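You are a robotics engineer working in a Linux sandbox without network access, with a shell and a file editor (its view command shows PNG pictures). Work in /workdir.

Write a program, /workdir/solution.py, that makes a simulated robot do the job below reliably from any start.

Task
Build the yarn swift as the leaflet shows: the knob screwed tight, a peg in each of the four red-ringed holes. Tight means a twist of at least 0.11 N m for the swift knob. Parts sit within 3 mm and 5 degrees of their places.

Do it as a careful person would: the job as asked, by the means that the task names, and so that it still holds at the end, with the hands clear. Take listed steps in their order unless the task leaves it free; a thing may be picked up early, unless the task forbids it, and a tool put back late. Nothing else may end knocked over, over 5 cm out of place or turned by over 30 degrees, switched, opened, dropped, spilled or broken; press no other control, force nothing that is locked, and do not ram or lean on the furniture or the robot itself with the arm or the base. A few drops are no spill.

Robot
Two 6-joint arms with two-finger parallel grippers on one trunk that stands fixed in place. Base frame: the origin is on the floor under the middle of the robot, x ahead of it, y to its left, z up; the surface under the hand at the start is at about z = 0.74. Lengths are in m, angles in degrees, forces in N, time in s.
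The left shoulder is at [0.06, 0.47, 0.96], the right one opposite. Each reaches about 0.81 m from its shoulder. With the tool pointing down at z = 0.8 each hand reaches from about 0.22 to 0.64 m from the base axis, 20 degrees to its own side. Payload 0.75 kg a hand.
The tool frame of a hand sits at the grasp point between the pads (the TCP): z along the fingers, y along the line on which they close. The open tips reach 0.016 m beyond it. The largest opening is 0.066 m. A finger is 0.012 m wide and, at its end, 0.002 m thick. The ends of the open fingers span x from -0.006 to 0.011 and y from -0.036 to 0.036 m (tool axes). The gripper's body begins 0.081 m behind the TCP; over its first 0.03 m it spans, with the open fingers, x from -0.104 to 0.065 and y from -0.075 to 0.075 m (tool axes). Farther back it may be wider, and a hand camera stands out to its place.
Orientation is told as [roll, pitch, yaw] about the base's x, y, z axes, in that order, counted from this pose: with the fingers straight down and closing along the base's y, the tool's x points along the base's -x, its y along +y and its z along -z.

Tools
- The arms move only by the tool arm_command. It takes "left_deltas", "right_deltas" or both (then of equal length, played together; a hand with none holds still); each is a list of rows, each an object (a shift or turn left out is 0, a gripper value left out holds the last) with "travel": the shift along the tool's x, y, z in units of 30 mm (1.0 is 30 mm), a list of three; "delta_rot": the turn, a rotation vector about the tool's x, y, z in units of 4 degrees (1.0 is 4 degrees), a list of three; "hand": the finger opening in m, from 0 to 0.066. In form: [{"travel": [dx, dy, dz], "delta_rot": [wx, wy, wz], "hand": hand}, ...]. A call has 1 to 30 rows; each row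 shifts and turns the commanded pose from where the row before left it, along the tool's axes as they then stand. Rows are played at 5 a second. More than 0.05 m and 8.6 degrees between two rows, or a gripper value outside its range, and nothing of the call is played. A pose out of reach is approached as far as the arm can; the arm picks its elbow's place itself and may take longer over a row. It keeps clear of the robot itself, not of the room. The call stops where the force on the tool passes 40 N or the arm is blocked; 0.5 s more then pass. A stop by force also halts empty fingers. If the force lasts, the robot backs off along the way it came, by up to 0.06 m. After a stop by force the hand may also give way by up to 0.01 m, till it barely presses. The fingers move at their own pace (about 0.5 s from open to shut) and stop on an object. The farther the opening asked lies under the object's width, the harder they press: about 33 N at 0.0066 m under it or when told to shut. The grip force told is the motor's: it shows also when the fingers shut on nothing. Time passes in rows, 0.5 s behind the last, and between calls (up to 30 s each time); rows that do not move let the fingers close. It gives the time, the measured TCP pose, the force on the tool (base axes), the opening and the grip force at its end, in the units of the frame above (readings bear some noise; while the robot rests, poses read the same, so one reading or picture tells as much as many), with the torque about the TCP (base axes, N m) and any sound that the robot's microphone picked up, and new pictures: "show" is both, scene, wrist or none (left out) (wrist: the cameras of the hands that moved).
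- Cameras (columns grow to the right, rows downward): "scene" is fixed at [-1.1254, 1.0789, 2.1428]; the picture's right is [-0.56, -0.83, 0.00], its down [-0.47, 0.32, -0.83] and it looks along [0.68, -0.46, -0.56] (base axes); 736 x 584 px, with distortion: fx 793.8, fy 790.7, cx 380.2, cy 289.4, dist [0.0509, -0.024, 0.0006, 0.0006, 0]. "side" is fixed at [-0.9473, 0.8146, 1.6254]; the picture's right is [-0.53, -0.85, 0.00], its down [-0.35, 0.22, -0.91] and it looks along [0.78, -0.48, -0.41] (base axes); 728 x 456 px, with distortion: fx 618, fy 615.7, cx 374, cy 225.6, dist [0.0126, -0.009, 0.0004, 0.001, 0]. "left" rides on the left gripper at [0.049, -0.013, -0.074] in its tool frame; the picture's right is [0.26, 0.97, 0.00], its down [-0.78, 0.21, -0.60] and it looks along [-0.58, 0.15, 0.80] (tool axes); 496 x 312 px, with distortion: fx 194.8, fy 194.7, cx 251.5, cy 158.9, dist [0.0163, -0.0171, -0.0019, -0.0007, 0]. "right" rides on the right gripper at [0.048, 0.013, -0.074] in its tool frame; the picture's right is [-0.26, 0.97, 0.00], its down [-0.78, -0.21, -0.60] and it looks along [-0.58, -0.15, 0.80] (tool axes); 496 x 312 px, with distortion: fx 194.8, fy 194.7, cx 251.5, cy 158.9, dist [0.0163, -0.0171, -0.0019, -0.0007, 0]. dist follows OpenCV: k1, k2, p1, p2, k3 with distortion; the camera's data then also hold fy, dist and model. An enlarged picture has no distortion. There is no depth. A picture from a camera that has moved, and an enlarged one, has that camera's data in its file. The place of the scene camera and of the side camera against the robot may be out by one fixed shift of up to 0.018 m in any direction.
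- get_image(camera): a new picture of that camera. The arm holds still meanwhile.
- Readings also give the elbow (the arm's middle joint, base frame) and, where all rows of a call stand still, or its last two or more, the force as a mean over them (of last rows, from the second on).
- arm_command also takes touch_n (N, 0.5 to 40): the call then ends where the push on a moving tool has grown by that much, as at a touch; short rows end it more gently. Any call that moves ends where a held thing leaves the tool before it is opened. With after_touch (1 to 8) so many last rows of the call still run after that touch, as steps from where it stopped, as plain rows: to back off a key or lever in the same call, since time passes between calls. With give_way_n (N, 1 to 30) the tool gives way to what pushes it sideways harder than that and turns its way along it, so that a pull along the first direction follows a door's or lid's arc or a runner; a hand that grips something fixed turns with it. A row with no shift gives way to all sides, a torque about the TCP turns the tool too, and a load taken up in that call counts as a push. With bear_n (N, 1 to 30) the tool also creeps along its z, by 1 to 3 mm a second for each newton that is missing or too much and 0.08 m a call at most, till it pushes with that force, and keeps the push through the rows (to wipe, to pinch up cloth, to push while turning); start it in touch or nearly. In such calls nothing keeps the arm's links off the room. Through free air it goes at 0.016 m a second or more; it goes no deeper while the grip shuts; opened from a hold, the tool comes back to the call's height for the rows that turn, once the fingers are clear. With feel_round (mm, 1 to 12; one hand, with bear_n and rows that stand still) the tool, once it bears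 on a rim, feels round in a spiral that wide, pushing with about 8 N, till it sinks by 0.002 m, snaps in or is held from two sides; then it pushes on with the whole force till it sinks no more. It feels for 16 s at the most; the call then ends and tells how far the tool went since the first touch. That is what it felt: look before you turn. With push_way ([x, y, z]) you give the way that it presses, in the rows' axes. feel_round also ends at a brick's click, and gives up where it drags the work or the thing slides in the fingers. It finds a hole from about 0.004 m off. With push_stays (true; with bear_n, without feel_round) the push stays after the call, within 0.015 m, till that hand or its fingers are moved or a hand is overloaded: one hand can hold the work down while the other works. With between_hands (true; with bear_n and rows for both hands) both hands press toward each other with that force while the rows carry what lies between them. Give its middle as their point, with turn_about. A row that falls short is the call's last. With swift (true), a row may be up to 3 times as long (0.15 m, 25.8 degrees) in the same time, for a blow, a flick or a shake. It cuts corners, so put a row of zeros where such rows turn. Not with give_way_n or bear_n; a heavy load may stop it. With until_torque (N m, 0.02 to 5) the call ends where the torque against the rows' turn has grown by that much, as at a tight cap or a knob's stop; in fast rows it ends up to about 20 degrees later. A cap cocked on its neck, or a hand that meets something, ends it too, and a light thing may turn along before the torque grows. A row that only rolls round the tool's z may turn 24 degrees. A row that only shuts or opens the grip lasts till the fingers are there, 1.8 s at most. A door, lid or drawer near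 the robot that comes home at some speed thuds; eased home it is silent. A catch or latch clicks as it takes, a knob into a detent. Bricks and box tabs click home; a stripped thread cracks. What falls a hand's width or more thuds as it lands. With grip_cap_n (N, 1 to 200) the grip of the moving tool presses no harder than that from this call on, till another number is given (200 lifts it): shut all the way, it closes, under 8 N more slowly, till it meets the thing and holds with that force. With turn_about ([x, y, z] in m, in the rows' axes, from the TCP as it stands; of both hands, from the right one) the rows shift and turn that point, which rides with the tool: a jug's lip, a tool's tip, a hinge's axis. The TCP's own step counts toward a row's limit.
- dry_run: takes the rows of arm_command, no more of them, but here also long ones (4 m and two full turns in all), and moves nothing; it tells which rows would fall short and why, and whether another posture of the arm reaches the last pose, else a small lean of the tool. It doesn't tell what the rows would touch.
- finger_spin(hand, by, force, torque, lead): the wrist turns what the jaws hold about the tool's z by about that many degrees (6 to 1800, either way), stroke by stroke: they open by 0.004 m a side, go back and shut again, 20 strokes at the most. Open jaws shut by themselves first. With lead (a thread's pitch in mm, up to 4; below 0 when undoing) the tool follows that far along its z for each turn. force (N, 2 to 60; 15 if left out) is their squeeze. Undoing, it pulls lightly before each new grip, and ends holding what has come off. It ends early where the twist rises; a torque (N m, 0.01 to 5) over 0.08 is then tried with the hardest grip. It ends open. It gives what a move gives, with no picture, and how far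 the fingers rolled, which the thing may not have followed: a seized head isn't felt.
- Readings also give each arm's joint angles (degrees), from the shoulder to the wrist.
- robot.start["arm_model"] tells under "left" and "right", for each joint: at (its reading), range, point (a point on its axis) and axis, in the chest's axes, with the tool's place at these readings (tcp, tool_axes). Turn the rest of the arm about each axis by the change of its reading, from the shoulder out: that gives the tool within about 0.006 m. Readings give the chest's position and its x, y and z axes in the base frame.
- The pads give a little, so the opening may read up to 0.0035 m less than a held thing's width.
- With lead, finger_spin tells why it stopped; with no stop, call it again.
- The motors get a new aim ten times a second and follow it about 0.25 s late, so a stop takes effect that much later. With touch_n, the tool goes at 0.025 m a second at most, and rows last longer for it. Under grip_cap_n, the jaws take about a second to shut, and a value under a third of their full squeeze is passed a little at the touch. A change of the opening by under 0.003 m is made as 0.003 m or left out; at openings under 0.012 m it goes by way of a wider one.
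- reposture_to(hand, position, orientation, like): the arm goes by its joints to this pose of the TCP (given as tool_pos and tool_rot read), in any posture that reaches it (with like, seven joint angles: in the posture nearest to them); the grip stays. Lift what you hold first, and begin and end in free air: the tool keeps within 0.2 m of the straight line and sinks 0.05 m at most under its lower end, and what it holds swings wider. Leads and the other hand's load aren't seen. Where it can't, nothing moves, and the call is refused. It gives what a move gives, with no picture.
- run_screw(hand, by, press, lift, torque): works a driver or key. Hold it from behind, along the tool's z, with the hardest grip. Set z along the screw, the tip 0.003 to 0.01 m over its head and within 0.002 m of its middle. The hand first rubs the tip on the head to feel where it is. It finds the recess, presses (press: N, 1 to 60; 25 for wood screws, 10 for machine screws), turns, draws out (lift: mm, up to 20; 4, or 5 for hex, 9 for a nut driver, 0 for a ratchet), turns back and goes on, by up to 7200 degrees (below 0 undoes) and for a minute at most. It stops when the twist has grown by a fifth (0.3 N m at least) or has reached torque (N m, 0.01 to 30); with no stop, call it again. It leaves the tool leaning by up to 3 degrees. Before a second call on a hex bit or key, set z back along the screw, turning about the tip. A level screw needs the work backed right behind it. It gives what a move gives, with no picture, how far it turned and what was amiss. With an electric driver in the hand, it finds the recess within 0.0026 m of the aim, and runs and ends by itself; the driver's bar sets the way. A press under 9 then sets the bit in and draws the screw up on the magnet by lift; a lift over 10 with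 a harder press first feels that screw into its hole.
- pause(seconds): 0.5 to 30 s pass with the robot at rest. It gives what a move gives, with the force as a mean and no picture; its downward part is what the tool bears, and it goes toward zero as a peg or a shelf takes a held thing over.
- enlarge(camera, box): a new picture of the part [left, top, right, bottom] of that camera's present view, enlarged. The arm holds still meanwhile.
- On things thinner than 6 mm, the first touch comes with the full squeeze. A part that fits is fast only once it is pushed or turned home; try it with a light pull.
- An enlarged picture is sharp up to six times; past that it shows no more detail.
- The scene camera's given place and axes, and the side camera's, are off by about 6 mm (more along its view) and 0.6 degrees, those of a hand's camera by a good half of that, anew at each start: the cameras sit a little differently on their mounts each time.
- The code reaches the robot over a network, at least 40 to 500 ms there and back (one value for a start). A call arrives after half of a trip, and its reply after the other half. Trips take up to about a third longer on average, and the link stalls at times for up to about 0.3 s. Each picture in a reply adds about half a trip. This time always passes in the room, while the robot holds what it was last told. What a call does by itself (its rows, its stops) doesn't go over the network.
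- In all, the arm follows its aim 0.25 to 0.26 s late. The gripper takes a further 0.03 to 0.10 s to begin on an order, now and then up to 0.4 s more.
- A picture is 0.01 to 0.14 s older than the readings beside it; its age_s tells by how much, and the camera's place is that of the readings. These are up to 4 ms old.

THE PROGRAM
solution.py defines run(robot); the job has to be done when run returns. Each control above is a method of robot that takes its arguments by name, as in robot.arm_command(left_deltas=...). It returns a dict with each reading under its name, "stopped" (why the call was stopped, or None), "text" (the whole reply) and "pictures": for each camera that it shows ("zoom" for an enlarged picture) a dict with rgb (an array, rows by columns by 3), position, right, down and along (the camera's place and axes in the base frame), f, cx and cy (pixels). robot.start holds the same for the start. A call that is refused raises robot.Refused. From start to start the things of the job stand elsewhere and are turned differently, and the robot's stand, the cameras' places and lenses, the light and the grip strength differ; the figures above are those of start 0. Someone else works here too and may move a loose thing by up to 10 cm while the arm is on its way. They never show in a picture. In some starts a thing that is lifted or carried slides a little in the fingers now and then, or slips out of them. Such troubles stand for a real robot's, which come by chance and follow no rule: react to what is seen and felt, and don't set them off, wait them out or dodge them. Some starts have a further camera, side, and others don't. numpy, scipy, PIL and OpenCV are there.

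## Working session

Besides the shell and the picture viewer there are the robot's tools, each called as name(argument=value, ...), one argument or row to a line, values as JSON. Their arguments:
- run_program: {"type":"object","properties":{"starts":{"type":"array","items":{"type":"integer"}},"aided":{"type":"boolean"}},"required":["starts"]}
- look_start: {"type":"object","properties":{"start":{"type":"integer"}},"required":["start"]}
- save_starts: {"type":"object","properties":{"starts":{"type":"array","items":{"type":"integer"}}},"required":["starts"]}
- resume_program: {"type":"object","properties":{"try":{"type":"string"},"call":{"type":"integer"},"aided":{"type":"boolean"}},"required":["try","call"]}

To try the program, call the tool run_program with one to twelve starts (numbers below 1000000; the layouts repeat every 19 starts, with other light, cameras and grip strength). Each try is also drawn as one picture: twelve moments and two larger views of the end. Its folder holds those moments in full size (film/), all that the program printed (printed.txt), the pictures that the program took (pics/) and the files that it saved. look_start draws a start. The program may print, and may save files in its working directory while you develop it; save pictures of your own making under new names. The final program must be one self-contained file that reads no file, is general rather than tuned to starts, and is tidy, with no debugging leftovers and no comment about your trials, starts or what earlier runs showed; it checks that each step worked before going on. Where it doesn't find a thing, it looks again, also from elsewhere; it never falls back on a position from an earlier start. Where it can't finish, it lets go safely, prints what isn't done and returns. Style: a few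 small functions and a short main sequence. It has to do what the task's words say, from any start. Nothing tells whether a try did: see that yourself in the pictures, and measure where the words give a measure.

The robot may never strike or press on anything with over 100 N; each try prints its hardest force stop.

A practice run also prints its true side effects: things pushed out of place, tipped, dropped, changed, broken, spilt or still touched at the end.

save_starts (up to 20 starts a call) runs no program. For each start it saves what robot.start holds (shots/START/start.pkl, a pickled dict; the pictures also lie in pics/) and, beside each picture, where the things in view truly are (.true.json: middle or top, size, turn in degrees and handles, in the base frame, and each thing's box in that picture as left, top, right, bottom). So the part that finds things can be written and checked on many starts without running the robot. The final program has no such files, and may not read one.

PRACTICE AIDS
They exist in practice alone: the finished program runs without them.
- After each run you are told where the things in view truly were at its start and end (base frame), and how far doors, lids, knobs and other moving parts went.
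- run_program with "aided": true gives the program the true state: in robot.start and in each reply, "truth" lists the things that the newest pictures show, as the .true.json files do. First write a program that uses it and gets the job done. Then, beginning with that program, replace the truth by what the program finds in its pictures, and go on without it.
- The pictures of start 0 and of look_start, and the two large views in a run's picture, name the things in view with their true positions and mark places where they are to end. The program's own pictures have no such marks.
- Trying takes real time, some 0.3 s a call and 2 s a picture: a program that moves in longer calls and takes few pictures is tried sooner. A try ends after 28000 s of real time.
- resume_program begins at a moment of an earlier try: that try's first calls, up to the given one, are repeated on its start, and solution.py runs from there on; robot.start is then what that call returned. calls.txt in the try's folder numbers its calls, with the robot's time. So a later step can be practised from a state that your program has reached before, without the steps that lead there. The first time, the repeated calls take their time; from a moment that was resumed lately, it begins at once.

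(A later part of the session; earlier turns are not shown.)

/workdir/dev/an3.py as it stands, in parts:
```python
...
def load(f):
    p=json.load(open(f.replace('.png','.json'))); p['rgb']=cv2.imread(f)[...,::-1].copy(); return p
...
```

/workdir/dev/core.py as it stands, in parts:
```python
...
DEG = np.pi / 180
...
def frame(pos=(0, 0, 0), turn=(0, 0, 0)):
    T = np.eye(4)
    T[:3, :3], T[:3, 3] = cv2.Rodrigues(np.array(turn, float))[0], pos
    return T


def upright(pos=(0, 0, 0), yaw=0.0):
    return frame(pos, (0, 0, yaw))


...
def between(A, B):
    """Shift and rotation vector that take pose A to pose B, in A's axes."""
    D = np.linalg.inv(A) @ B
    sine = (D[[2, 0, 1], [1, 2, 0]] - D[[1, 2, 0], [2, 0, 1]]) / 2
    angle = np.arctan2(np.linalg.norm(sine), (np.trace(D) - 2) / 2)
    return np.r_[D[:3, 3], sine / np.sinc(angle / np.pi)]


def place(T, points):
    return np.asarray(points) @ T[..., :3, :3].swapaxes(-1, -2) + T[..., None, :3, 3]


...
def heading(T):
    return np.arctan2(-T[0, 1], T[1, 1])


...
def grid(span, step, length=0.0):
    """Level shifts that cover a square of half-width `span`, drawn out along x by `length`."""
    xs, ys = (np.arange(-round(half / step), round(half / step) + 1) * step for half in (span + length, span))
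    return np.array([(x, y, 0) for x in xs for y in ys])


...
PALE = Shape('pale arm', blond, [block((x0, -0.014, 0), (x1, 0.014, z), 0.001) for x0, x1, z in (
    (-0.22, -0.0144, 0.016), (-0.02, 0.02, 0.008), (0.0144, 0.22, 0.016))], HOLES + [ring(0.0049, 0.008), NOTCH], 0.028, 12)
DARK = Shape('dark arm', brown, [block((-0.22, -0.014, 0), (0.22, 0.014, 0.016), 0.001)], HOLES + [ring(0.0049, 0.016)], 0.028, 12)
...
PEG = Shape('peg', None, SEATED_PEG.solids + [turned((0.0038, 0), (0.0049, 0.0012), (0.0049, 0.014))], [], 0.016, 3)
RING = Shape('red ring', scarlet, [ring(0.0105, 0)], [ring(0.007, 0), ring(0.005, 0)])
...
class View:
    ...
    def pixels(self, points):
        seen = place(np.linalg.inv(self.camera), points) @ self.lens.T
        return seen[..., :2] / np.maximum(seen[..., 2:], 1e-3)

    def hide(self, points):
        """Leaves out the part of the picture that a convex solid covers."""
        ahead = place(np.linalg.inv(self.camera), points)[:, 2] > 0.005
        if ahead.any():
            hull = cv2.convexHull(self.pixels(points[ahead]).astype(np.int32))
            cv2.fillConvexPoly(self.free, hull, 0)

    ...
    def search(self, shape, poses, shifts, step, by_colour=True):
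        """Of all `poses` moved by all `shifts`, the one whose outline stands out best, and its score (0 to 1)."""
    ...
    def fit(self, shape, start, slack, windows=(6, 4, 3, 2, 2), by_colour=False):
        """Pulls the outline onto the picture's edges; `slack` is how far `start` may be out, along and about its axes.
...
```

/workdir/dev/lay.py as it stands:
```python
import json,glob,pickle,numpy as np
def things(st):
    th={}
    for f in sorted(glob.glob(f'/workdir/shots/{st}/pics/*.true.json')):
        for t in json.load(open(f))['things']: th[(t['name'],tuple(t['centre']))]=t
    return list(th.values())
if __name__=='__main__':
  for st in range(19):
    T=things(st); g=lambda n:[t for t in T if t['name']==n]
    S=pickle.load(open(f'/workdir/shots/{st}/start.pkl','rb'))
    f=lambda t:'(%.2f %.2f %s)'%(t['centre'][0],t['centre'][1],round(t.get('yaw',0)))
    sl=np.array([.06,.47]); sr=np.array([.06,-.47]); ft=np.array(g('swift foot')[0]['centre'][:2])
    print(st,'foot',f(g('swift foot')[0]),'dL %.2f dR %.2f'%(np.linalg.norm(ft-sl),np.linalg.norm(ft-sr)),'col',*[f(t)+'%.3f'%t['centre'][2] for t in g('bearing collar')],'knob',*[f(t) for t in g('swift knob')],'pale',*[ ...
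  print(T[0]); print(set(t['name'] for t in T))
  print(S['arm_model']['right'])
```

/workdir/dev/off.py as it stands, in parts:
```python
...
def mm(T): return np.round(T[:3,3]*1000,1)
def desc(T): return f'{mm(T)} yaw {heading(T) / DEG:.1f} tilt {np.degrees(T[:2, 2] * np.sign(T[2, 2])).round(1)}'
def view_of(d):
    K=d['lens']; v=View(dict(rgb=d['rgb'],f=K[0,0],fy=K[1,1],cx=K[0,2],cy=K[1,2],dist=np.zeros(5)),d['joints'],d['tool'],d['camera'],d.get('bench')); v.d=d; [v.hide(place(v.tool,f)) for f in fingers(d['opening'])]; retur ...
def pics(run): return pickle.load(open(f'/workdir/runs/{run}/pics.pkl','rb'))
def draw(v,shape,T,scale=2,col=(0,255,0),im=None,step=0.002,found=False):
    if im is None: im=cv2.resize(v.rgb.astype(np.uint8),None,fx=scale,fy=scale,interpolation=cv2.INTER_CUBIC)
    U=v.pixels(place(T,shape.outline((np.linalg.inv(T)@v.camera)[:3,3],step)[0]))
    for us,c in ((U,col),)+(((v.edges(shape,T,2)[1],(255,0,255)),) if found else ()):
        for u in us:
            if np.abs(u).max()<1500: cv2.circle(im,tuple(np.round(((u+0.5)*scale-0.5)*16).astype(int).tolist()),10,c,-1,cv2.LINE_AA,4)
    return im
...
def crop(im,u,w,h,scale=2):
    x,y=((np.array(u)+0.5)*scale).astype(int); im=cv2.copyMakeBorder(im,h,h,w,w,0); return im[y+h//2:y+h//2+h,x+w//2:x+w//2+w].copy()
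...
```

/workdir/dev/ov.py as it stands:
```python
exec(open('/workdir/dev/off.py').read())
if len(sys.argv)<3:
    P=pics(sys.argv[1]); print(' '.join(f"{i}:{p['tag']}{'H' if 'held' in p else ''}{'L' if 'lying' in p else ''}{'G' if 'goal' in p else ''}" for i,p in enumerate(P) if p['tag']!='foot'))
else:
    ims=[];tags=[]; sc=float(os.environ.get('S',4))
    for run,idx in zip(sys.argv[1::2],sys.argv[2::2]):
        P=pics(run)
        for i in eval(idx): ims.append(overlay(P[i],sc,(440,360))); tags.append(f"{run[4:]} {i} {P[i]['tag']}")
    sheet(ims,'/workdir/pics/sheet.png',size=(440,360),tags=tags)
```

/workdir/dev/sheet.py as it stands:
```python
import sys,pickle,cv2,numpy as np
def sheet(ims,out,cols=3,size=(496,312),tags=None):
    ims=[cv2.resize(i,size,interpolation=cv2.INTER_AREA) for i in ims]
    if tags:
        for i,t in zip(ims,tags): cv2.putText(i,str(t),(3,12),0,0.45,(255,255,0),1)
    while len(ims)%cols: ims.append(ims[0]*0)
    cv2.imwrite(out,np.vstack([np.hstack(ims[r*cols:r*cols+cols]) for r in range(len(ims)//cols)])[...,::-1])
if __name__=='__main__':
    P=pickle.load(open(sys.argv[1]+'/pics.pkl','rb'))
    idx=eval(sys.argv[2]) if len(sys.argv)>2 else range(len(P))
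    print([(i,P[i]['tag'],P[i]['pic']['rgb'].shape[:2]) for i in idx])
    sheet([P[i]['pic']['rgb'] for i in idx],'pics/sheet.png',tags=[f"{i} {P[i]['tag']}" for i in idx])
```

View /workdir/pics/sheet.png

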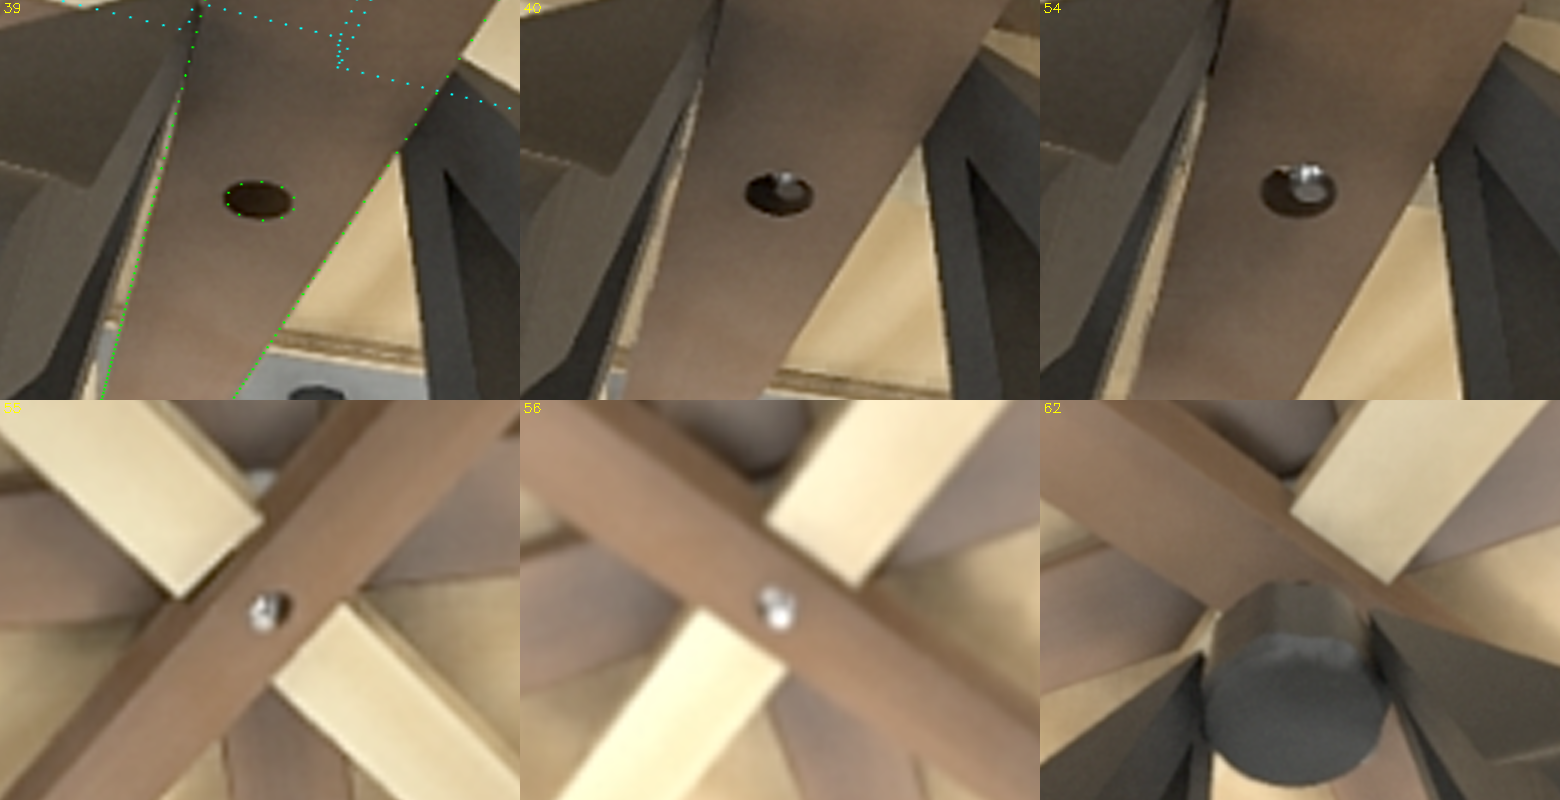

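```bash
cd /workdir; cat > dev/t6.py <<'EOF'
exec(open('/workdir/dev/off.py').read())
for run in sys.argv[1:]:
    R=pickle.load(open(f'/workdir/runs/{run}/rec.pkl','rb')); out=[]
    for a,b in zip(R,R[1:]):
        if a['side']!=b['side'] or 'T' not in a: continue
        dz=(b['T']-a['T'])[2,3]*1e3; dc=(b['cmd']-a['cmd'])[2,3]*1e3; lag=(b['T']-b['cmd'])[2,3]*1e3
        if dc<1 and dz-dc<-4 and lag<-12 and b['t']-a['t']<4: out.append(f"{b['tag']}@{b['t']} dz {dz:.0f} dc {dc:.0f} lag {lag:.0f}")
    print(run,len(R),out)
R=pickle.load(open(f'/workdir/runs/016_start14/rec.pkl','rb'))
for r in R:
    if 456<r['t']<480: print(r['t'],np.degrees(r['aim']),np.degrees(r['q']),r['jr'])
P=pics('016_start14'); print(np.degrees(P[39]['joints']))
EOF
python3 dev/t6.py 012_start0 012_start14 013_start14 013_start16 014_start14 014_start16 016_start0 016_start14; grep -n -E "^(4[5-9]|2[0-9][0-9])" runs/016_start14/calls.txt | awk '$0~/45[6-9]|46[0-3]/' | head; sed -n 1,3p runs/016_start14/calls.txt
```

```text
012_start0 275 ['collar@247.0 dz -6 dc -0 lag -20', 'collar@272.3 dz -5 dc -0 lag -21', 'pale@403.5 dz -10 dc -4 lag -14', 'pale@474.1 dz -7 dc -3 lag -16', 'pale@518.6 dz -9 dc -0 lag -23']
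012_start14 194 []
013_start14 408 ['collar@283.8 dz -7 dc 0 lag -13', 'collar@343.9 dz -4 dc 0 lag -15', 'scanL@453.4 dz -7 dc -0 lag -12', 'pale@515.8 dz -6 dc 0 lag -12', 'dark@662.9 dz -8 dc 0 lag -16', 'dark@694.6 dz -7 dc 0 lag -13']
013_start16 242 ['pale@387.9 dz -10 dc -4 lag -15']
014_start14 516 ['pale@373.2 dz -10 dc -3 lag -16', 'pale@389.3 dz -5 dc -0 lag -17', 'knob@541.4 dz -7 dc 0 lag -15']
014_start16 137 []
016_start0 722 ['foot@13.9 dz -86 dc -75 lag -18', 'dark arm@457.9 dz -13 dc -6 lag -14', 'dark arm@459.4 dz -5 dc -1 lag -18', 'knob@709.4 dz -13 dc -0 lag -19']
016_start14 534 ['collar@220.9 dz -4 dc 0 lag -15', 'pale arm@338.8 dz -9 dc 0 lag -19', 'pale arm@345.5 dz -8 dc -3 lag -19', 'pale arm@365.6 dz -7 dc -2 lag -14', 'dark arm@460.3 dz -14 dc -0 lag -20', 'dark arm@484.5 dz -5 dc 0 lag -13', 'dark arm@567.7 dz -9 dc -0 lag -17', 'dark arm@586.6 dz -4 dc 0 lag -13', 'dark arm@829.7 dz -8 dc -0 lag -19', 'dark arm@905.2 dz -7 dc -2 lag -14', 'knob@1046.0 dz -9 dc -3 lag -15', 'knob@1052.7 dz -7 dc 0 lag -19', 'peg 1@1120.0 dz -9 dc -0 lag -12', 'peg 1@1150.8 dz -12 dc -0 lag -12', 'peg 1@1166.2 dz -13 dc -0 lag -13']
456.6 [ 49.13  47.57  54.64  13.4   65.6  -44.19] [ 49.34  48.22  54.53  13.21  65.95 -43.99] [ 49.3  48.2  54.5  13.2  66.  -44. ]
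458.0 [ 49.13  48.07  55.28  13.52  64.5  -44.46] [ 49.35  48.8   54.9   13.29  65.   -44.11] [ 49.3  48.8  54.9  13.3  65.  -44.2]
460.3 [ 48.9   46.98  57.42  13.79  63.17 -45.  ] [ 49.26  48.91  57.42  13.42  63.41 -44.58] [ 49.3  48.9  57.5  13.5  63.4 -44.6]
461.7 [ 48.75  46.96  57.65  14.03  62.27 -45.36] [ 49.02  48.94  57.37  13.81  62.82 -45.21] [ 49.   48.8  57.5  13.8  62.7 -45.2]
463.0 [ 48.75  46.83  58.58  14.17  61.03 -45.55] [ 49.    48.84  58.49  13.82  61.44 -45.26] [ 49.   48.8  58.5  13.8  61.4 -45.2]
464.4 [ 48.8   46.76  58.8   14.27  60.57 -45.64] [ 49.02  48.77  58.79  13.83  61.05 -45.2 ] [ 49.   48.8  58.7  13.8  61.1 -45.3]
465.7 [ 48.85  46.73  58.93  14.37  60.24 -45.77] [ 48.98  48.73  59.49  14.18  60.05 -45.57] [ 49.   48.8  59.4  14.2  60.1 -45.5]
467.0 [ 48.9   46.79  58.84  14.36  60.16 -45.81] [ 48.98  48.74  59.41  14.17  60.13 -45.54] [ 49.   48.7  59.4  14.2  60.1 -45.5]
468.4 [ 48.92  46.91  59.03  14.4   59.76 -45.97] [ 49.03  48.83  59.27  14.15  60.16 -45.47] [ 49.   48.7  59.4  14.2  60.1 -45.5]
469.7 [ 48.91  46.98  59.32  14.46  59.32 -46.18] [ 49.01  48.72  59.43  14.2   59.59 -46.02] [ 49.   48.7  59.5  14.2  59.6 -46. ]
471.1 [ 48.93  46.73  59.76  14.46  59.24 -46.07] [ 49.    48.67  59.62  14.22  59.46 -46.07] [ 49.   48.7  59.6  14.2  59.5 -46.1]
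472.4 [ 48.96  46.55  60.09  14.45  59.2  -45.94] [ 49.05  48.65  60.08  14.21  59.24 -45.53] [ 49.1  48.6  60.1  14.2  59.3 -45.5]
473.8 [ 48.94  46.79  60.02  14.5   59.07 -46.16] [ 49.05  48.64  60.08  14.21  59.25 -45.53] [ 49.1  48.6  60.1  14.2  59.3 -45.5]
475.1 [ 48.92  47.03  59.96  14.55  58.93 -46.38] [ 49.03  48.58  60.46  14.39  58.49 -46.2 ] [ 49.   48.6  60.4  14.4  58.5 -46.2]
476.4 [ 48.91  47.02  59.91  14.49  59.19 -46.26] [ 49.03  48.55  60.52  14.4   58.46 -46.21] [ 49.   48.5  60.5  14.4  58.5 -46.2]
477.8 [ 48.91  47.26  59.81  14.47  59.27 -46.19] [ 48.98  48.53  60.25  14.39  59.21 -45.98] [ 49.   48.5  60.2  14.4  59.2 -45.9]
479.1 [ 48.93  47.48  59.37  14.38  59.5  -46.09] [ 48.98  48.56  60.12  14.37  59.6  -45.95] [ 49.   48.5  60.2  14.4  59.6 -45.9]
[ 49.28  48.49  55.46  13.32  64.81 -44.27]
253:253 456.6 s arm_command
254:254 458.0 s arm_command
255:255 458.2 s get_image
256:256 460.3 s arm_command
257:257 461.7 s arm_command
258:258 463.0 s arm_command
456:456 820.6 s arm_command
457:457 820.9 s get_image
458:458 822.6 s arm_command
459:459 824.7 s arm_command
1 1.9 s reposture_to
2 4.2 s reposture_to
3 10.0 s arm_command
```

```bash
cd /workdir; cat > dev/t5.py <<'EOF'
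exec(open('/workdir/dev/off.py').read())
P=pics('016_start14'); ims=[]
def zoom(i,c,scale,size=(520,400),over=False):
    d=P[i]; v=view_of(d); im=cv2.resize((255*(v.rgb/255.)**0.7).astype(np.uint8),None,fx=scale,fy=scale,interpolation=cv2.INTER_CUBIC)
    return crop(im,v.pixels(np.array([c]))[0],*size,scale)
ims.append(zoom(63,P[63]['held'][1][:3,3],2))
ims.append(zoom(64,(0.401,-0.008,0.8),2))
ims.append(zoom(64,(0.401,-0.008,0.8),7))
sheet(ims,'/workdir/pics/sheet.png',size=(520,400),tags=[63,64,64])
EOF
python3 dev/t5.py; grep -n "^held knob 0.56 0.77" -A62 runs/016_start14/log.txt | cut -c1-165 | grep -v creep | cut -d' ' -f4-
```

```text
0.77 [-0.13  0.08  0.08] [ 0.02 -0.   -0.  ] [ 0.3  0.1 20.8]
0.69 [409.8 -10.1 782.2] yaw 0.3 tilt [0. 0.]
r 1 1042.0 at [411.2 -12.  844.9] yaw 51.0 tilt [0.3 1. ] lag [ 0.7 -4.6 -8. ] [ 0.3 -0.6 -0.3  0.2 -0.2  0.1] F [-1.0, -0.8, 2.1] open 0.0307  
r 1 1043.3 at [410.8 -10.6 841.4] yaw 50.9 tilt [0.3 0.8] lag [  1.2  -5.  -11.4] [ 0.3 -0.9 -0.5  0.1  0.1  0.2] F [-2.7, -5.4, -0.6] open 0.0307  
r 1 1044.7 at [410.4 -10.2 841.6] yaw 50.9 tilt [0.3 0.8] lag [ 1.3 -5.2 -8.6] [ 0.4 -1.1  0.4  0.1 -0.8  0.2] F [-2.3, -2.4, 1.3] open 0.0307  
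r 1 1046.0 at [409.7 -11.2 832.1] yaw 50.9 tilt [0.2 0.7] lag [  0.8  -6.5 -15.4] [ 0.4 -1.1 -0.8  0.2  0.3  0.1] F [5.1, 6.8, 0.1] open 0.0307  
r 1 1047.4 at [409.4 -10.9 832.2] yaw 50.9 tilt [0.2 0.7] lag [  0.2  -7.5 -15.3] [ 0.4 -0.9 -1.2  0.2  0.3  0.1] F [-1.2, -2.1, 0.1] open 0.0307  
r 1 1048.7 at [410.5  -9.1 836.1] yaw 51.0 tilt [0.  0.3] lag [  0.7  -6.7 -11.4] [ 0.4 -0.7 -0.8  0.1 -0.1  0.2] F [-3.0, -4.7, -0.5] open 0.0307  
r 1 1050.1 at [410.2  -8.6 835.7] yaw 51.0 tilt [-0.   0.3] lag [  0.8  -5.5 -11.8] [ 0.4 -1.1 -0.2  0.1 -0.3  0.2] F [5.1, 3.6, 0.7] open 0.0307  
r 1 1051.4 at [410.1  -8.6 835.6] yaw 51.1 tilt [-0.   0.3] lag [  0.9  -4.3 -11.9] [ 0.3 -1.4  0.5  0.1 -0.6  0.2] F [2.3, 2.6, 1.4] open 0.0307  
r 1 1052.7 at [408.5 -10.7 828.8] yaw 51.2 tilt [0.3 0.7] lag [ -0.6  -5.3 -18.8] [ 0.2 -1.8 -0.1  0.  -0.1  0.3] F [7.0, 10.0, 0.8] open 0.0307  
r 1 1054.1 at [408.7 -10.5 828.7] yaw 51.2 tilt [0.2 0.6] lag [ -0.4  -5.1 -16.9] [ 0.3 -1.7  0.   0.  -0.2  0.3] F [7.0, 8.8, 1.4] open 0.0307  
r 1 1055.4 at [408.8 -10.2 828.4] yaw 51.2 tilt [0.1 0.4] lag [ -0.4  -4.8 -15.1] [ 0.2 -1.5 -0.1  0.  -0.1  0.3] F [2.4, 3.4, 0.6] open 0.0307  
r 1 1056.8 at [409.   -9.9 828.5] yaw 51.2 tilt [0.1 0.4] lag [ -0.1  -4.5 -13. ] [ 0.2 -1.5  0.4  0.  -0.6  0.3] F [3.3, 4.2, -0.6] open 0.0307  
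r 1 1058.1 at [409.   -9.7 827.9] yaw 51.2 tilt [-0.   0.3] lag [ -0.2  -4.3 -11.6] [ 0.2 -1.2  0.1  0.  -0.4  0.3] F [2.4, 2.5, 1.1] open 0.0307  
r 1 1059.5 at [409.5  -9.3 826.6] yaw 51.2 tilt [-0.2  0.1] lag [  0.4  -3.9 -10.9] [ 0.2 -1.2  0.2  0.  -0.3  0.3] F [3.8, 4.8, 1.2] open 0.0307  
r 1 1060.8 at [409.6  -9.4 825.5] yaw 51.2 tilt [-0.2  0. ] lag [  0.4  -3.9 -10. ] [ 0.3 -1.   0.1  0.  -0.2  0.3] F [2.6, 3.9, 0.7] open 0.0307  
r 1 1062.2 at [409.   -9.5 824.2] yaw 51.2 tilt [-0.2  0.1] lag [-0.2 -4.  -9.3] [ 0.2 -0.9  0.1  0.  -0.4  0.3] F [-2.5, -4.6, 1.9] open 0.0307  
r 1 1063.6 at [409.1  -9.4 824.1] yaw 51.2 tilt [-0.2  0.1] lag [-0.1 -3.9 -7.4] [ 0.2 -0.9  0.3  0.  -0.7  0.3] F [-0.2, -0.9, 4.5] open 0.0307  
r 1 1064.9 at [409.3  -9.2 824.1] yaw 51.2 tilt [-0.3 -0. ] lag [ 0.1 -3.7 -5.4] [ 0.2 -0.6  0.2  0.  -0.6  0.3] F [3.9, 5.2, 9.4] open 0.0307  
0.68 [0.07 0.   0.17] [ 0.04 -0.    0.  ] [ 0.2  0.1 20.6]
0 left 5.3 5.5 off [0.26 1.04] F 9.4
823.9] yaw -14.4 tilt [-0.3  0.2] -0.14 0.0307 66 stopped in row 4 (right hand): the torque grew by the amount asked; the commanded pose is n
r 0 1082.8 at [407.   -8.6 824. ] yaw -48.3 tilt [-0.3  0.1] lag [-2.6  2.1  0.1] [-0.3  0.  -0.1 -0.1  0.1  1.8] F [-5.3, -6.6, -0.6] open 0.0416  
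r 1 1087.3 at [409.6  -9.6 824. ] yaw -172.5 tilt [-0.6 -0. ] lag [-0.   1.   1.6] [-0.1  0.3 -0.2  0.1  0.3  1. ] F [5.9, 7.7, 3.7] open 0.0302  
824.2] yaw 179.8 tilt [-0.7  0.1] -0.11 0.0294 -128 stopped in row 2 (right hand): the torque grew by the amount asked; the commanded pose is
r 0 1098.2 at [407.6  -9.4 824.5] yaw 161.1 tilt [-0.6  0.2] lag [-3.7  1.3  0.3] [-0.4  0.3 -0.5  0.   0.1  1.9] F [-5.1, -6.8, -1.3] open 0.0441  
r 1 1099.5 at [408.9  -6.7 835.8] yaw 161.2 tilt [-1.3 -0.8] lag [ -2.8  -2.8 -12.4] [-0.  -0.7 -0.9 -0.   0.4  0.1] F [3.5, 4.5, -2.6] open 0.0441  
r 9 1102.5 at [409.3  -5.8 884.8] yaw 161.4 tilt [-1.3 -0.7] lag [ -2.4  -1.9 -13.5] [-0.1 -0.9 -0.9  0.   0.3  0.2] F [0.6, 1.5, -3.4] open 0.0441  
971.1 1102.5 1836
r 5 1104.6 at [385.1 -37.7 981.1] yaw 161.9 tilt [-1.6 -1.5] lag [-0.2  1.5 -8.9] [-0.  -0.7 -0.5 -0.2  0.6  0.8] F [7.7, 9.7, 0.9] open 0.0659  
r 23 1112.7 at [374.3 -51.2 969.5] yaw 50.6 tilt [0.7 1. ] lag [-1.2 -1.4 -6.8] [-0.  -0.6 -0.2  0.  -0.4 -0.3] F [-6.3, -8.4, -1.1] open 0.0659  
0.18 [407.3   2.5 739.8] yaw 32.9 tilt [-0.  -0.1]
is not where it was 1112.7
r 0 1114.4 at [374.3 -51.  969.5] yaw 50.6 tilt [0.7 1. ] lag [0.  0.2 0. ] [-0.  -0.   0.1 -0.  -0.  -0. ] F [-5.1, -7.0, -2.4] open 0.0659  
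r 1 1115.8 at [375.8 -48.5 975.8] yaw 50.7 tilt [0.2 0.1] lag [  0.8   1.5 -15.5] [ 0.  -1.8  0.2 -0.2  0.1  0.2] F [4.3, 5.9, -0.3] open 0.0659  
r 9 1118.7 at [ 374.2  -51.  1038.2] yaw 50.8 tilt [-0.8 -1.2] lag [-0.8 -1.  -3.2] [ 0.   1.  -2.5 -0.1  1.6  0.3] F [-5.4, -7.2, -3.0] open 0.0659  
r 1 1120.0 at [ 366.9  -60.8 1029. ] yaw 50.7 tilt [-0.1 -0.3] lag [  1.2   1.6 -12.4] [ 0.1 -1.  -0.6 -0.2  0.7  0.2] F [8.0, 11.1, 3.8] open 0.0659  
r 23 1128.2 at [375.3 -51.1 970.7] yaw 50.7 tilt [0.8 0.7] lag [-0.2 -1.3 -5.6] [ 0.2 -0.7  0.2 -0.2 -0.6  0. ] F [-6.0, -7.7, -2.5] open 0.0659  
0.19 [407.3   2.5 740. ] yaw 32.9 tilt [-0.  -0.1]
is not where it was 1128.2
r 0 1129.8 at [375.4 -51.  970.8] yaw 50.7 tilt [0.8 0.7] lag [0.1 0.1 0.1] [ 0.  -0.   0.1  0.  -0.1  0. ] F [-6.3, -7.4, -2.3] open 0.0659  
r 1 1131.1 at [377.2 -49.  978.3] yaw 50.8 tilt [-0.1  0.2] lag [  1.    1.1 -14.4] [-0.1 -1.7  0.3  0.4 -0.1 -0.1] F [0.2, -0.3, -3.5] open 0.0659  
r 9 1134.1 at [ 376.   -50.6 1040.6] yaw 50.7 tilt [-0.9 -1. ] lag [-0.1 -0.5 -2.1] [-0.1  0.5 -1.2  0.4  0.8 -0.1] F [-5.8, -8.9, -4.4] open 0.0659  
```

View /workdir/pics/sheet.png

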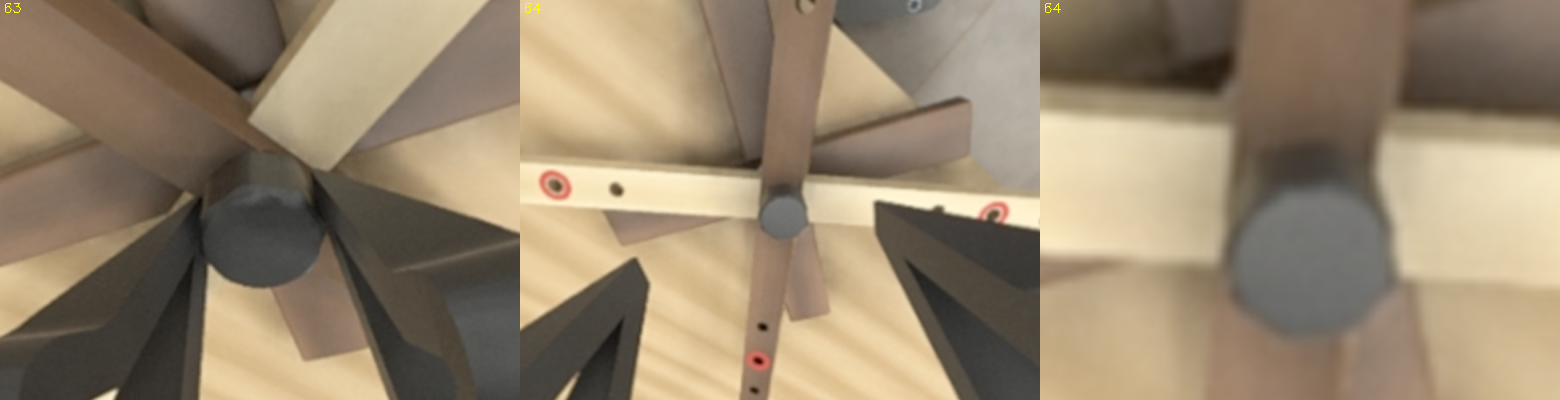

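```bash
cd /workdir; cat > dev/t5.py <<'EOF'
exec(open('/workdir/dev/off.py').read())
def best(v,shape,c,yaw):
    out=[]
    for pitch in range(-12,13,3):
      for dz in (0,0.005,0.01):
        poses=[upright((c[0],c[1],0.782+dz),(yaw+a)*DEG)@frame(turn=(0,pitch*DEG,0)) for a in (-2,0,2)]
        sc,T=v.search(shape,poses,grid(0.006,0.002),0.002,by_colour=False)
        F,sh=v.fit(shape,T,(0.005,0.005,0.005,0.01,0.05,0.02)); out.append((sh,F))
    sh,F=max(out,key=lambda t:t[0]); return F,sh
ims=[]
for run,lst in (('016_start14',((55,(.4128,-.018),4.8),(56,(.4108,-.0096),0.4),(64,(.401,-.008),-58))),('016_start0',None)):
    P=pics(run)
    if lst is None:
        lst=[(i,p['lying'][1][:2,3],heading(p['lying'][1])/DEG) for i,p in enumerate(P) if 'lying' in p and p['lying'][0]=='swift'][:2]; lst=[(i,c,0 if abs(y)<5 or abs(y-90)<5 else y) for i,c,y in lst]
    for i,c,yaw in lst:
        v=view_of(P[i]); im=None
        for shape,y in ((PALE,yaw),(DARK,yaw-90)):
            F,sh=best(v,shape,c,y); print(run,i,shape.name,desc(F),'pitch',round(-np.degrees(F[2,0]),1),round(sh,2)); im=draw(v,shape,F,2,im=im,step=0.004)
        ims.append(im)
sheet(ims[:3],'/workdir/pics/sheet.png',size=(620,390))
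EOF
python3 dev/t5.py
```

```text
016_start14 55 pale arm [413.7 -16.8 785.4] yaw 4.1 tilt [ 1.7 -0.2] pitch 1.7 0.76
016_start14 55 dark arm [412.4 -17.9 789.5] yaw -82.4 tilt [-0.7 10.4] pitch -10.4 0.7
016_start14 56 pale arm [412.5  -7.2 775.2] yaw -0.4 tilt [-2.8 -0.5] pitch -2.8 0.66
016_start14 56 dark arm [409.7  -9.  785.1] yaw -90.0 tilt [0.2 1. ] pitch -1.0 0.65
016_start14 64 pale arm [398.9  -8.3 790.4] yaw -57.6 tilt [ 1.2 -1.4] pitch 1.8 0.67
016_start14 64 dark arm [407.2  -4.1 786.7] yaw -148.5 tilt [2.3 0.9] pitch -2.4 0.71
016_start0 41 pale arm [421.7 -28.9 786.7] yaw -2.2 tilt [ 1.8 -0.2] pitch 1.8 0.77
016_start0 41 dark arm [421.6 -30.7 781.4] yaw -91.6 tilt [-0.1 -0. ] pitch 0.0 0.84
016_start0 42 pale arm [419.8 -31.2 775.6] yaw 0.0 tilt [-0.6 -0.1] pitch -0.6 0.74
016_start0 42 dark arm [414.3 -32.5 785.7] yaw -89.4 tilt [ 0.1 -1.7] pitch 1.7 0.71
```

View /workdir/pics/sheet.png

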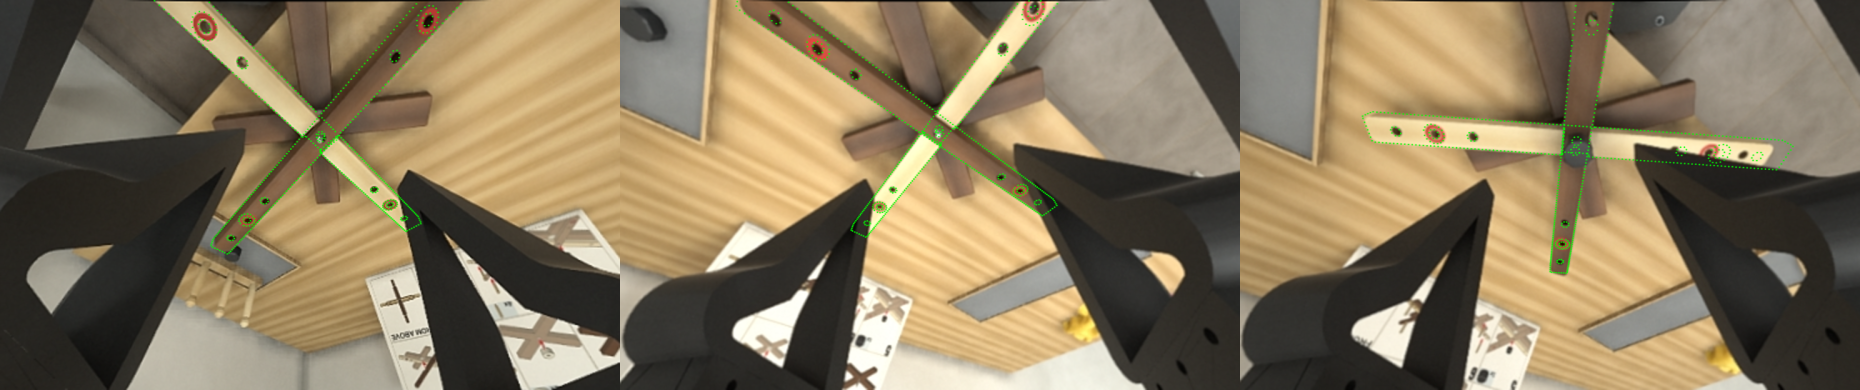

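```bash
cd /workdir
python3 dev/ov.py 016_start0 | tr ' ' '\n' | grep -E "H|peg" | tr '\n' ' ' | cut -c1-900; cat > dev/t5.py <<'EOF'
exec(open('/workdir/dev/off.py').read())
P=pics('016_start0'); idx=[i for i,p in enumerate(P) if 'held' in p and p['held'][0]=='peg']; ims=[]
idx=idx[:3]+idx[6:11]
for i in idx:
    d=P[i]; v=view_of(d); sc=5; im=cv2.resize((255*(v.rgb/255.)**0.8).astype(np.uint8),None,fx=sc,fy=sc,interpolation=cv2.INTER_CUBIC)
    im=draw(v,PEG,d['held'][1],sc,im=im,step=0.005); im=draw(v,PEG,d['held'][2],sc,(255,0,0),im=im,step=0.005)
    ims.append(crop(im,v.pixels(place(d['held'][1],[0,0,0.058]))[0],330,760,sc))
sheet(ims,'/workdir/pics/sheet.png',cols=8,size=(240,553),tags=idx)
EOF
python3 dev/t5.py
```

```text
23:collarH 24:collarHLG 25:collarH armH armHLG armH armH armHLG armH 55:knobH 56:knobHLG 57:knobH 59:peg 60:peg 61:peg 62:peg 63:peg 64:peg 65:peg 1H 66:peg 1HLG 67:peg 1HL 68:peg 69:peg 70:peg 71:peg 72:peg 73:peg 2H 74:peg 2HLG 75:peg 2HL 76:peg 77:peg 78:peg 79:peg 80:peg 81:peg 3H 82:peg 3HLG 83:peg 3HL 84:peg 3HLG 85:peg 3HL 86:peg 87:peg 88:peg 89:peg 90:peg 91:peg 92:peg 4H 93:peg 4HLG 94:peg 4HL 95:peg 4HLG 96:peg 4HL 97:peg 
```

View /workdir/pics/sheet.png

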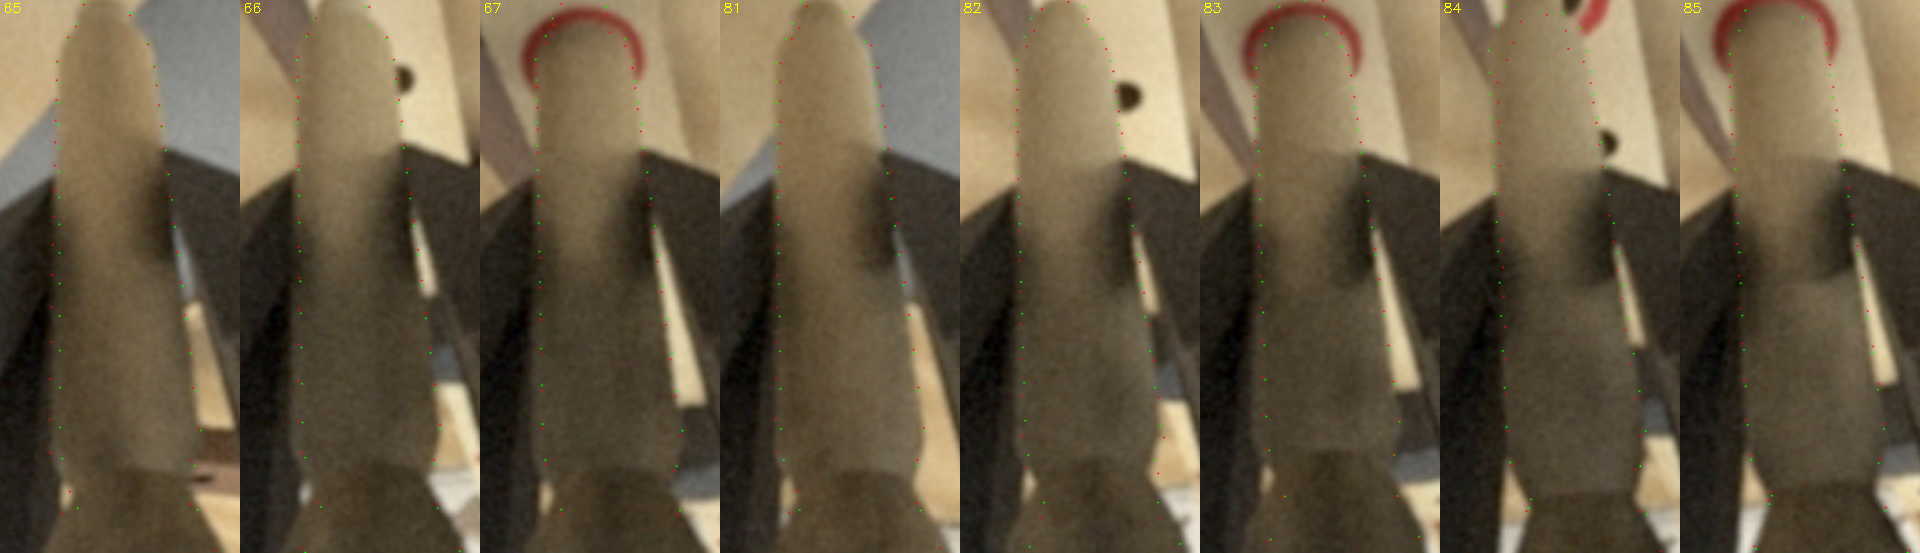

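```bash
cd /workdir; cat > dev/t5.py <<'EOF'
exec(open('/workdir/dev/off.py').read())
def fitpeg(v,before,mode):
    sl=(0.004,0.002,0.003,0.005,0.0005,0.005)
    if mode=='search': 
        T=v.search(PEG,[before],grid(0.005,0.00125)[:,[0,2,1]]@v.tool[:3,:3].T,0.001,by_colour=False)[1]; return v.fit(PEG,T,sl,(5,3,2,2))
    if mode=='plain': return v.fit(PEG,before,sl,(5,3,2,2))
    if mode=='multi': return max((v.fit(PEG,before@frame((x,0,z)),sl,(3,2,2)) for x in(0,-.002,.002,-.004,.004) for z in (0,-.003)),key=lambda f:f[1])
    if mode=='pitch': return max((v.fit(PEG,before@frame((x,0,z)),(0.004,0.002,0.003,0.005,0.02,0.005),(3,2,2)) for x in(0,-.002,.002,-.004,.004) for z in (0,-.003)),key=lambda f:f[1])
for run,sets in (('016_start0',((65,66,67),(73,74,75),(81,82,83),(92,93,94))),('014_start14',((61,62,63),(69,70,71),(77,78,79)))):
    P=pics(run)
    for s in sets:
        i0=s[0] if run[:3]=='016' else s[0]-1
        held=np.linalg.inv(P[i0]['tool'])@P[i0]['held'][2]; print(run,s,mm(held))
        for mode in ('search','plain','multi','pitch'):
            out=''
            for i in s:
                v=view_of(P[i]); b=v.tool@held; T,sh=fitpeg(v,b,mode); d=between(b,T); out+=f'  | {np.round(d[:3]*1000,1)} p{np.degrees(d[4]):.1f} {sh:.2f}'
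            for so in PEG.solids: v.hide(place(T,so))
            shoulder=T@frame((0,0,0.014)); R=v.search(RING,[shoulder],grid(0.014,0.001),0.0012)[1]
            print(f'   {mode:7}',out,'ring',np.round(between(shoulder,R)[:2]*1000,1))
EOF
python3 dev/t5.py
```

```text
016_start0 (65, 66, 67) [17.2  1.1 57.2]
   search    | [ 0.3  0.2 -0.9] p0.0 0.68  | [ 0.5 -0.1 -0.9] p0.0 0.69  | [-0.  -0.  -0.8] p0.0 0.53 ring [-0.  0.]
   plain     | [ 0.4  0.2 -0.9] p0.0 0.68  | [ 0.5 -0.1 -0.9] p0.0 0.70  | [-0.  -0.  -0.8] p0.0 0.53 ring [-0.  0.]
   multi     | [ 0.4  0.2 -0.9] p0.0 0.72  | [ 0.5 -0.1 -0.9] p0.0 0.69  | [-0.2 -0.1 -0.8] p0.0 0.59 ring [ 0. -0.]
   pitch     | [ 0.3  0.2 -0.9] p0.3 0.70  | [ 0.4 -0.2 -1. ] p0.7 0.72  | [-0.4 -0.  -0.9] p1.0 0.57 ring [-0.  0.]
016_start0 (73, 74, 75) [17.4  1.7 55.8]
   search    | [-0.3 -0.6 -0.4] p0.0 0.72  | [-0.4 -0.5 -0.4] p0.0 0.76  | [-0.9 -0.7 -0.3] p0.0 0.61 ring [-0.9  0.5]
   plain     | [-0.3 -0.6 -0.4] p0.0 0.72  | [-0.4 -0.5 -0.4] p0.0 0.76  | [-0.9 -0.7 -0.3] p0.0 0.61 ring [-0.9  0.5]
   multi     | [-0.3 -0.6 -0.4] p0.0 0.72  | [-0.4 -0.5 -0.4] p0.0 0.76  | [-0.9 -0.7 -0.3] p0.0 0.61 ring [-0.9  0.5]
   pitch     | [-0.4 -0.6 -0.5] p0.5 0.77  | [-0.5 -0.5 -0.5] p0.6 0.80  | [-1.6 -0.6 -0.4] p1.3 0.62 ring [0. 0.]
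016_start0 (81, 82, 83) [17.   1.7 57.5]
   search    | [-0.1 -1.  -0.5] p0.0 0.74  | [ 0.1 -0.9 -2.7] p0.0 0.66  | [ 1.4 -1.1 -3. ] p-0.0 0.54 ring [-2.2  0.1]
   plain     | [-0.1 -1.  -0.5] p0.0 0.74  | [-0.8 -0.6 -1.3] p0.0 0.47  | [ 0.5 -0.8 -0.5] p0.0 0.32 ring [-3.1  0.6]
   multi     | [-0.1 -1.  -0.5] p0.0 0.74  | [ 0.1 -0.9 -2.7] p0.0 0.65  | [ 0.1 -0.8 -2.7] p0.0 0.54 ring [-1.4 -0.4]
   pitch     | [-0.2 -1.  -0.6] p0.7 0.74  | [-0.  -1.  -2.9] p0.8 0.67  | [-0.5 -0.7 -2.9] p0.9 0.55 ring [ 0. -0.]
016_start0 (92, 93, 94) [15.1  0.4 57.3]
   search    | [ 0.6  0.6 -1.6] p-0.0 0.44  | [ 0.3  0.7 -1.4] p0.0 0.54  | [-0.7  0.7 -0.4] p0.0 0.62 ring [-2.2  0.1]
   plain     | [ 0.1  0.6 -0.4] p0.0 0.52  | [-0.1  0.8 -0.4] p0.0 0.71  | [-0.7  0.7 -0.4] p0.0 0.60 ring [-2.2  0.1]
   multi     | [-0.6  0.8  0.7] p0.0 0.49  | [-0.2  0.8 -0.3] p0.0 0.67  | [-1.   0.9  0. ] p-0.0 0.45 ring [-1.4 -0.4]
   pitch     | [-0.6  0.8  0.5] p0.5 0.58  | [-0.2  0.8 -0.4] p0.5 0.66  | [-0.9  0.9  0.1] p-0.7 0.47 ring [-2.2  0.2]
014_start14 (61, 62, 63) [18.4  1.4 56.8]
   search    | [-0.1 -0.5  0.1] p0.0 0.69  | [ 0.2 -0.8  0.1] p0.0 0.71  | [-0.5 -1.1  0.2] p0.0 0.58 ring [-1.4  0. ]
   plain     | [-0.2 -0.6  0. ] p-0.0 0.56  | [ 0.6 -1.  -0.9] p0.0 0.55  | [ 2.2 -1.6 -0.2] p-0.0 0.59 ring [-3.5  0.7]
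   multi     | [ 0.4 -0.8 -1. ] p-0.0 0.58  | [ 0.6 -1.  -1. ] p0.0 0.53  | [-1.3 -0.9 -2.7] p0.0 0.41 ring [ 2.1 -0.7]
   pitch     | [ 0.4 -0.8 -0.9] p-0.3 0.59  | [ 1.9 -1.3 -3.5] p0.3 0.50  | [-0.9 -1.1  0. ] p1.1 0.42 ring [-1.4  0. ]
014_start14 (69, 70, 71) [13.9 -0.2 57.8]
   search    | [-1.4  0.2  0.4] p0.0 0.47  | [-1.6  0.2  1.2] p0.0 0.65  | [-2.6  0.4  1.5] p0.0 0.72 ring [-13.3   0.8]
   plain     | [-1.7  0.3  1.4] p0.0 0.54  | [-2.   0.2  1.3] p0.0 0.69  | [-2.6  0.4  1.5] p0.0 0.72 ring [-13.3   0.8]
   multi     | [ 0.2  0.  -2.3] p0.0 0.55  | [-1.4  0.2  1.2] p0.0 0.64  | [-0.5  0.1 -2.4] p0.0 0.58 ring [-13.3   0.8]
   pitch     | [ 0.2  0.  -2.4] p0.6 0.54  | [-1.4  0.2  1.1] p0.4 0.61  | [1.  0.3 1.3] p-1.1 0.60 ring [-16.8   1.5]
014_start14 (77, 78, 79) [13.5  1.1 57.1]
   search    | [ 0.4 -1.4 -0.5] p0.0 0.46  | [ 0.1 -0.6 -0.8] p0.0 0.72  | [-0.2 -1.1 -0.7] p0.0 0.55 ring [-8.4  1.4]
   plain     | [-0.1 -0.5 -0.4] p0.0 0.36  | [ 0.1 -0.6 -0.8] p0.0 0.72  | [ 0.1 -1.2 -0.8] p0.0 0.60 ring [-9.8  1.4]
   multi     | [-0.3 -0.3 -0.3] p0.0 0.43  | [ 0.7 -0.8 -2.2] p-0.0 0.48  | [-0.2 -0.9 -0.7] p0.0 0.49 ring [-9.8  1.4]
   pitch     | [ 0.8 -0.6 -2.3] p1.1 0.44  | [ 0.7 -0.7 -2.1] p-0.4 0.50  | [-0.3 -1.  -0.9] p0.8 0.61 ring [-9.9  1.4]
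```

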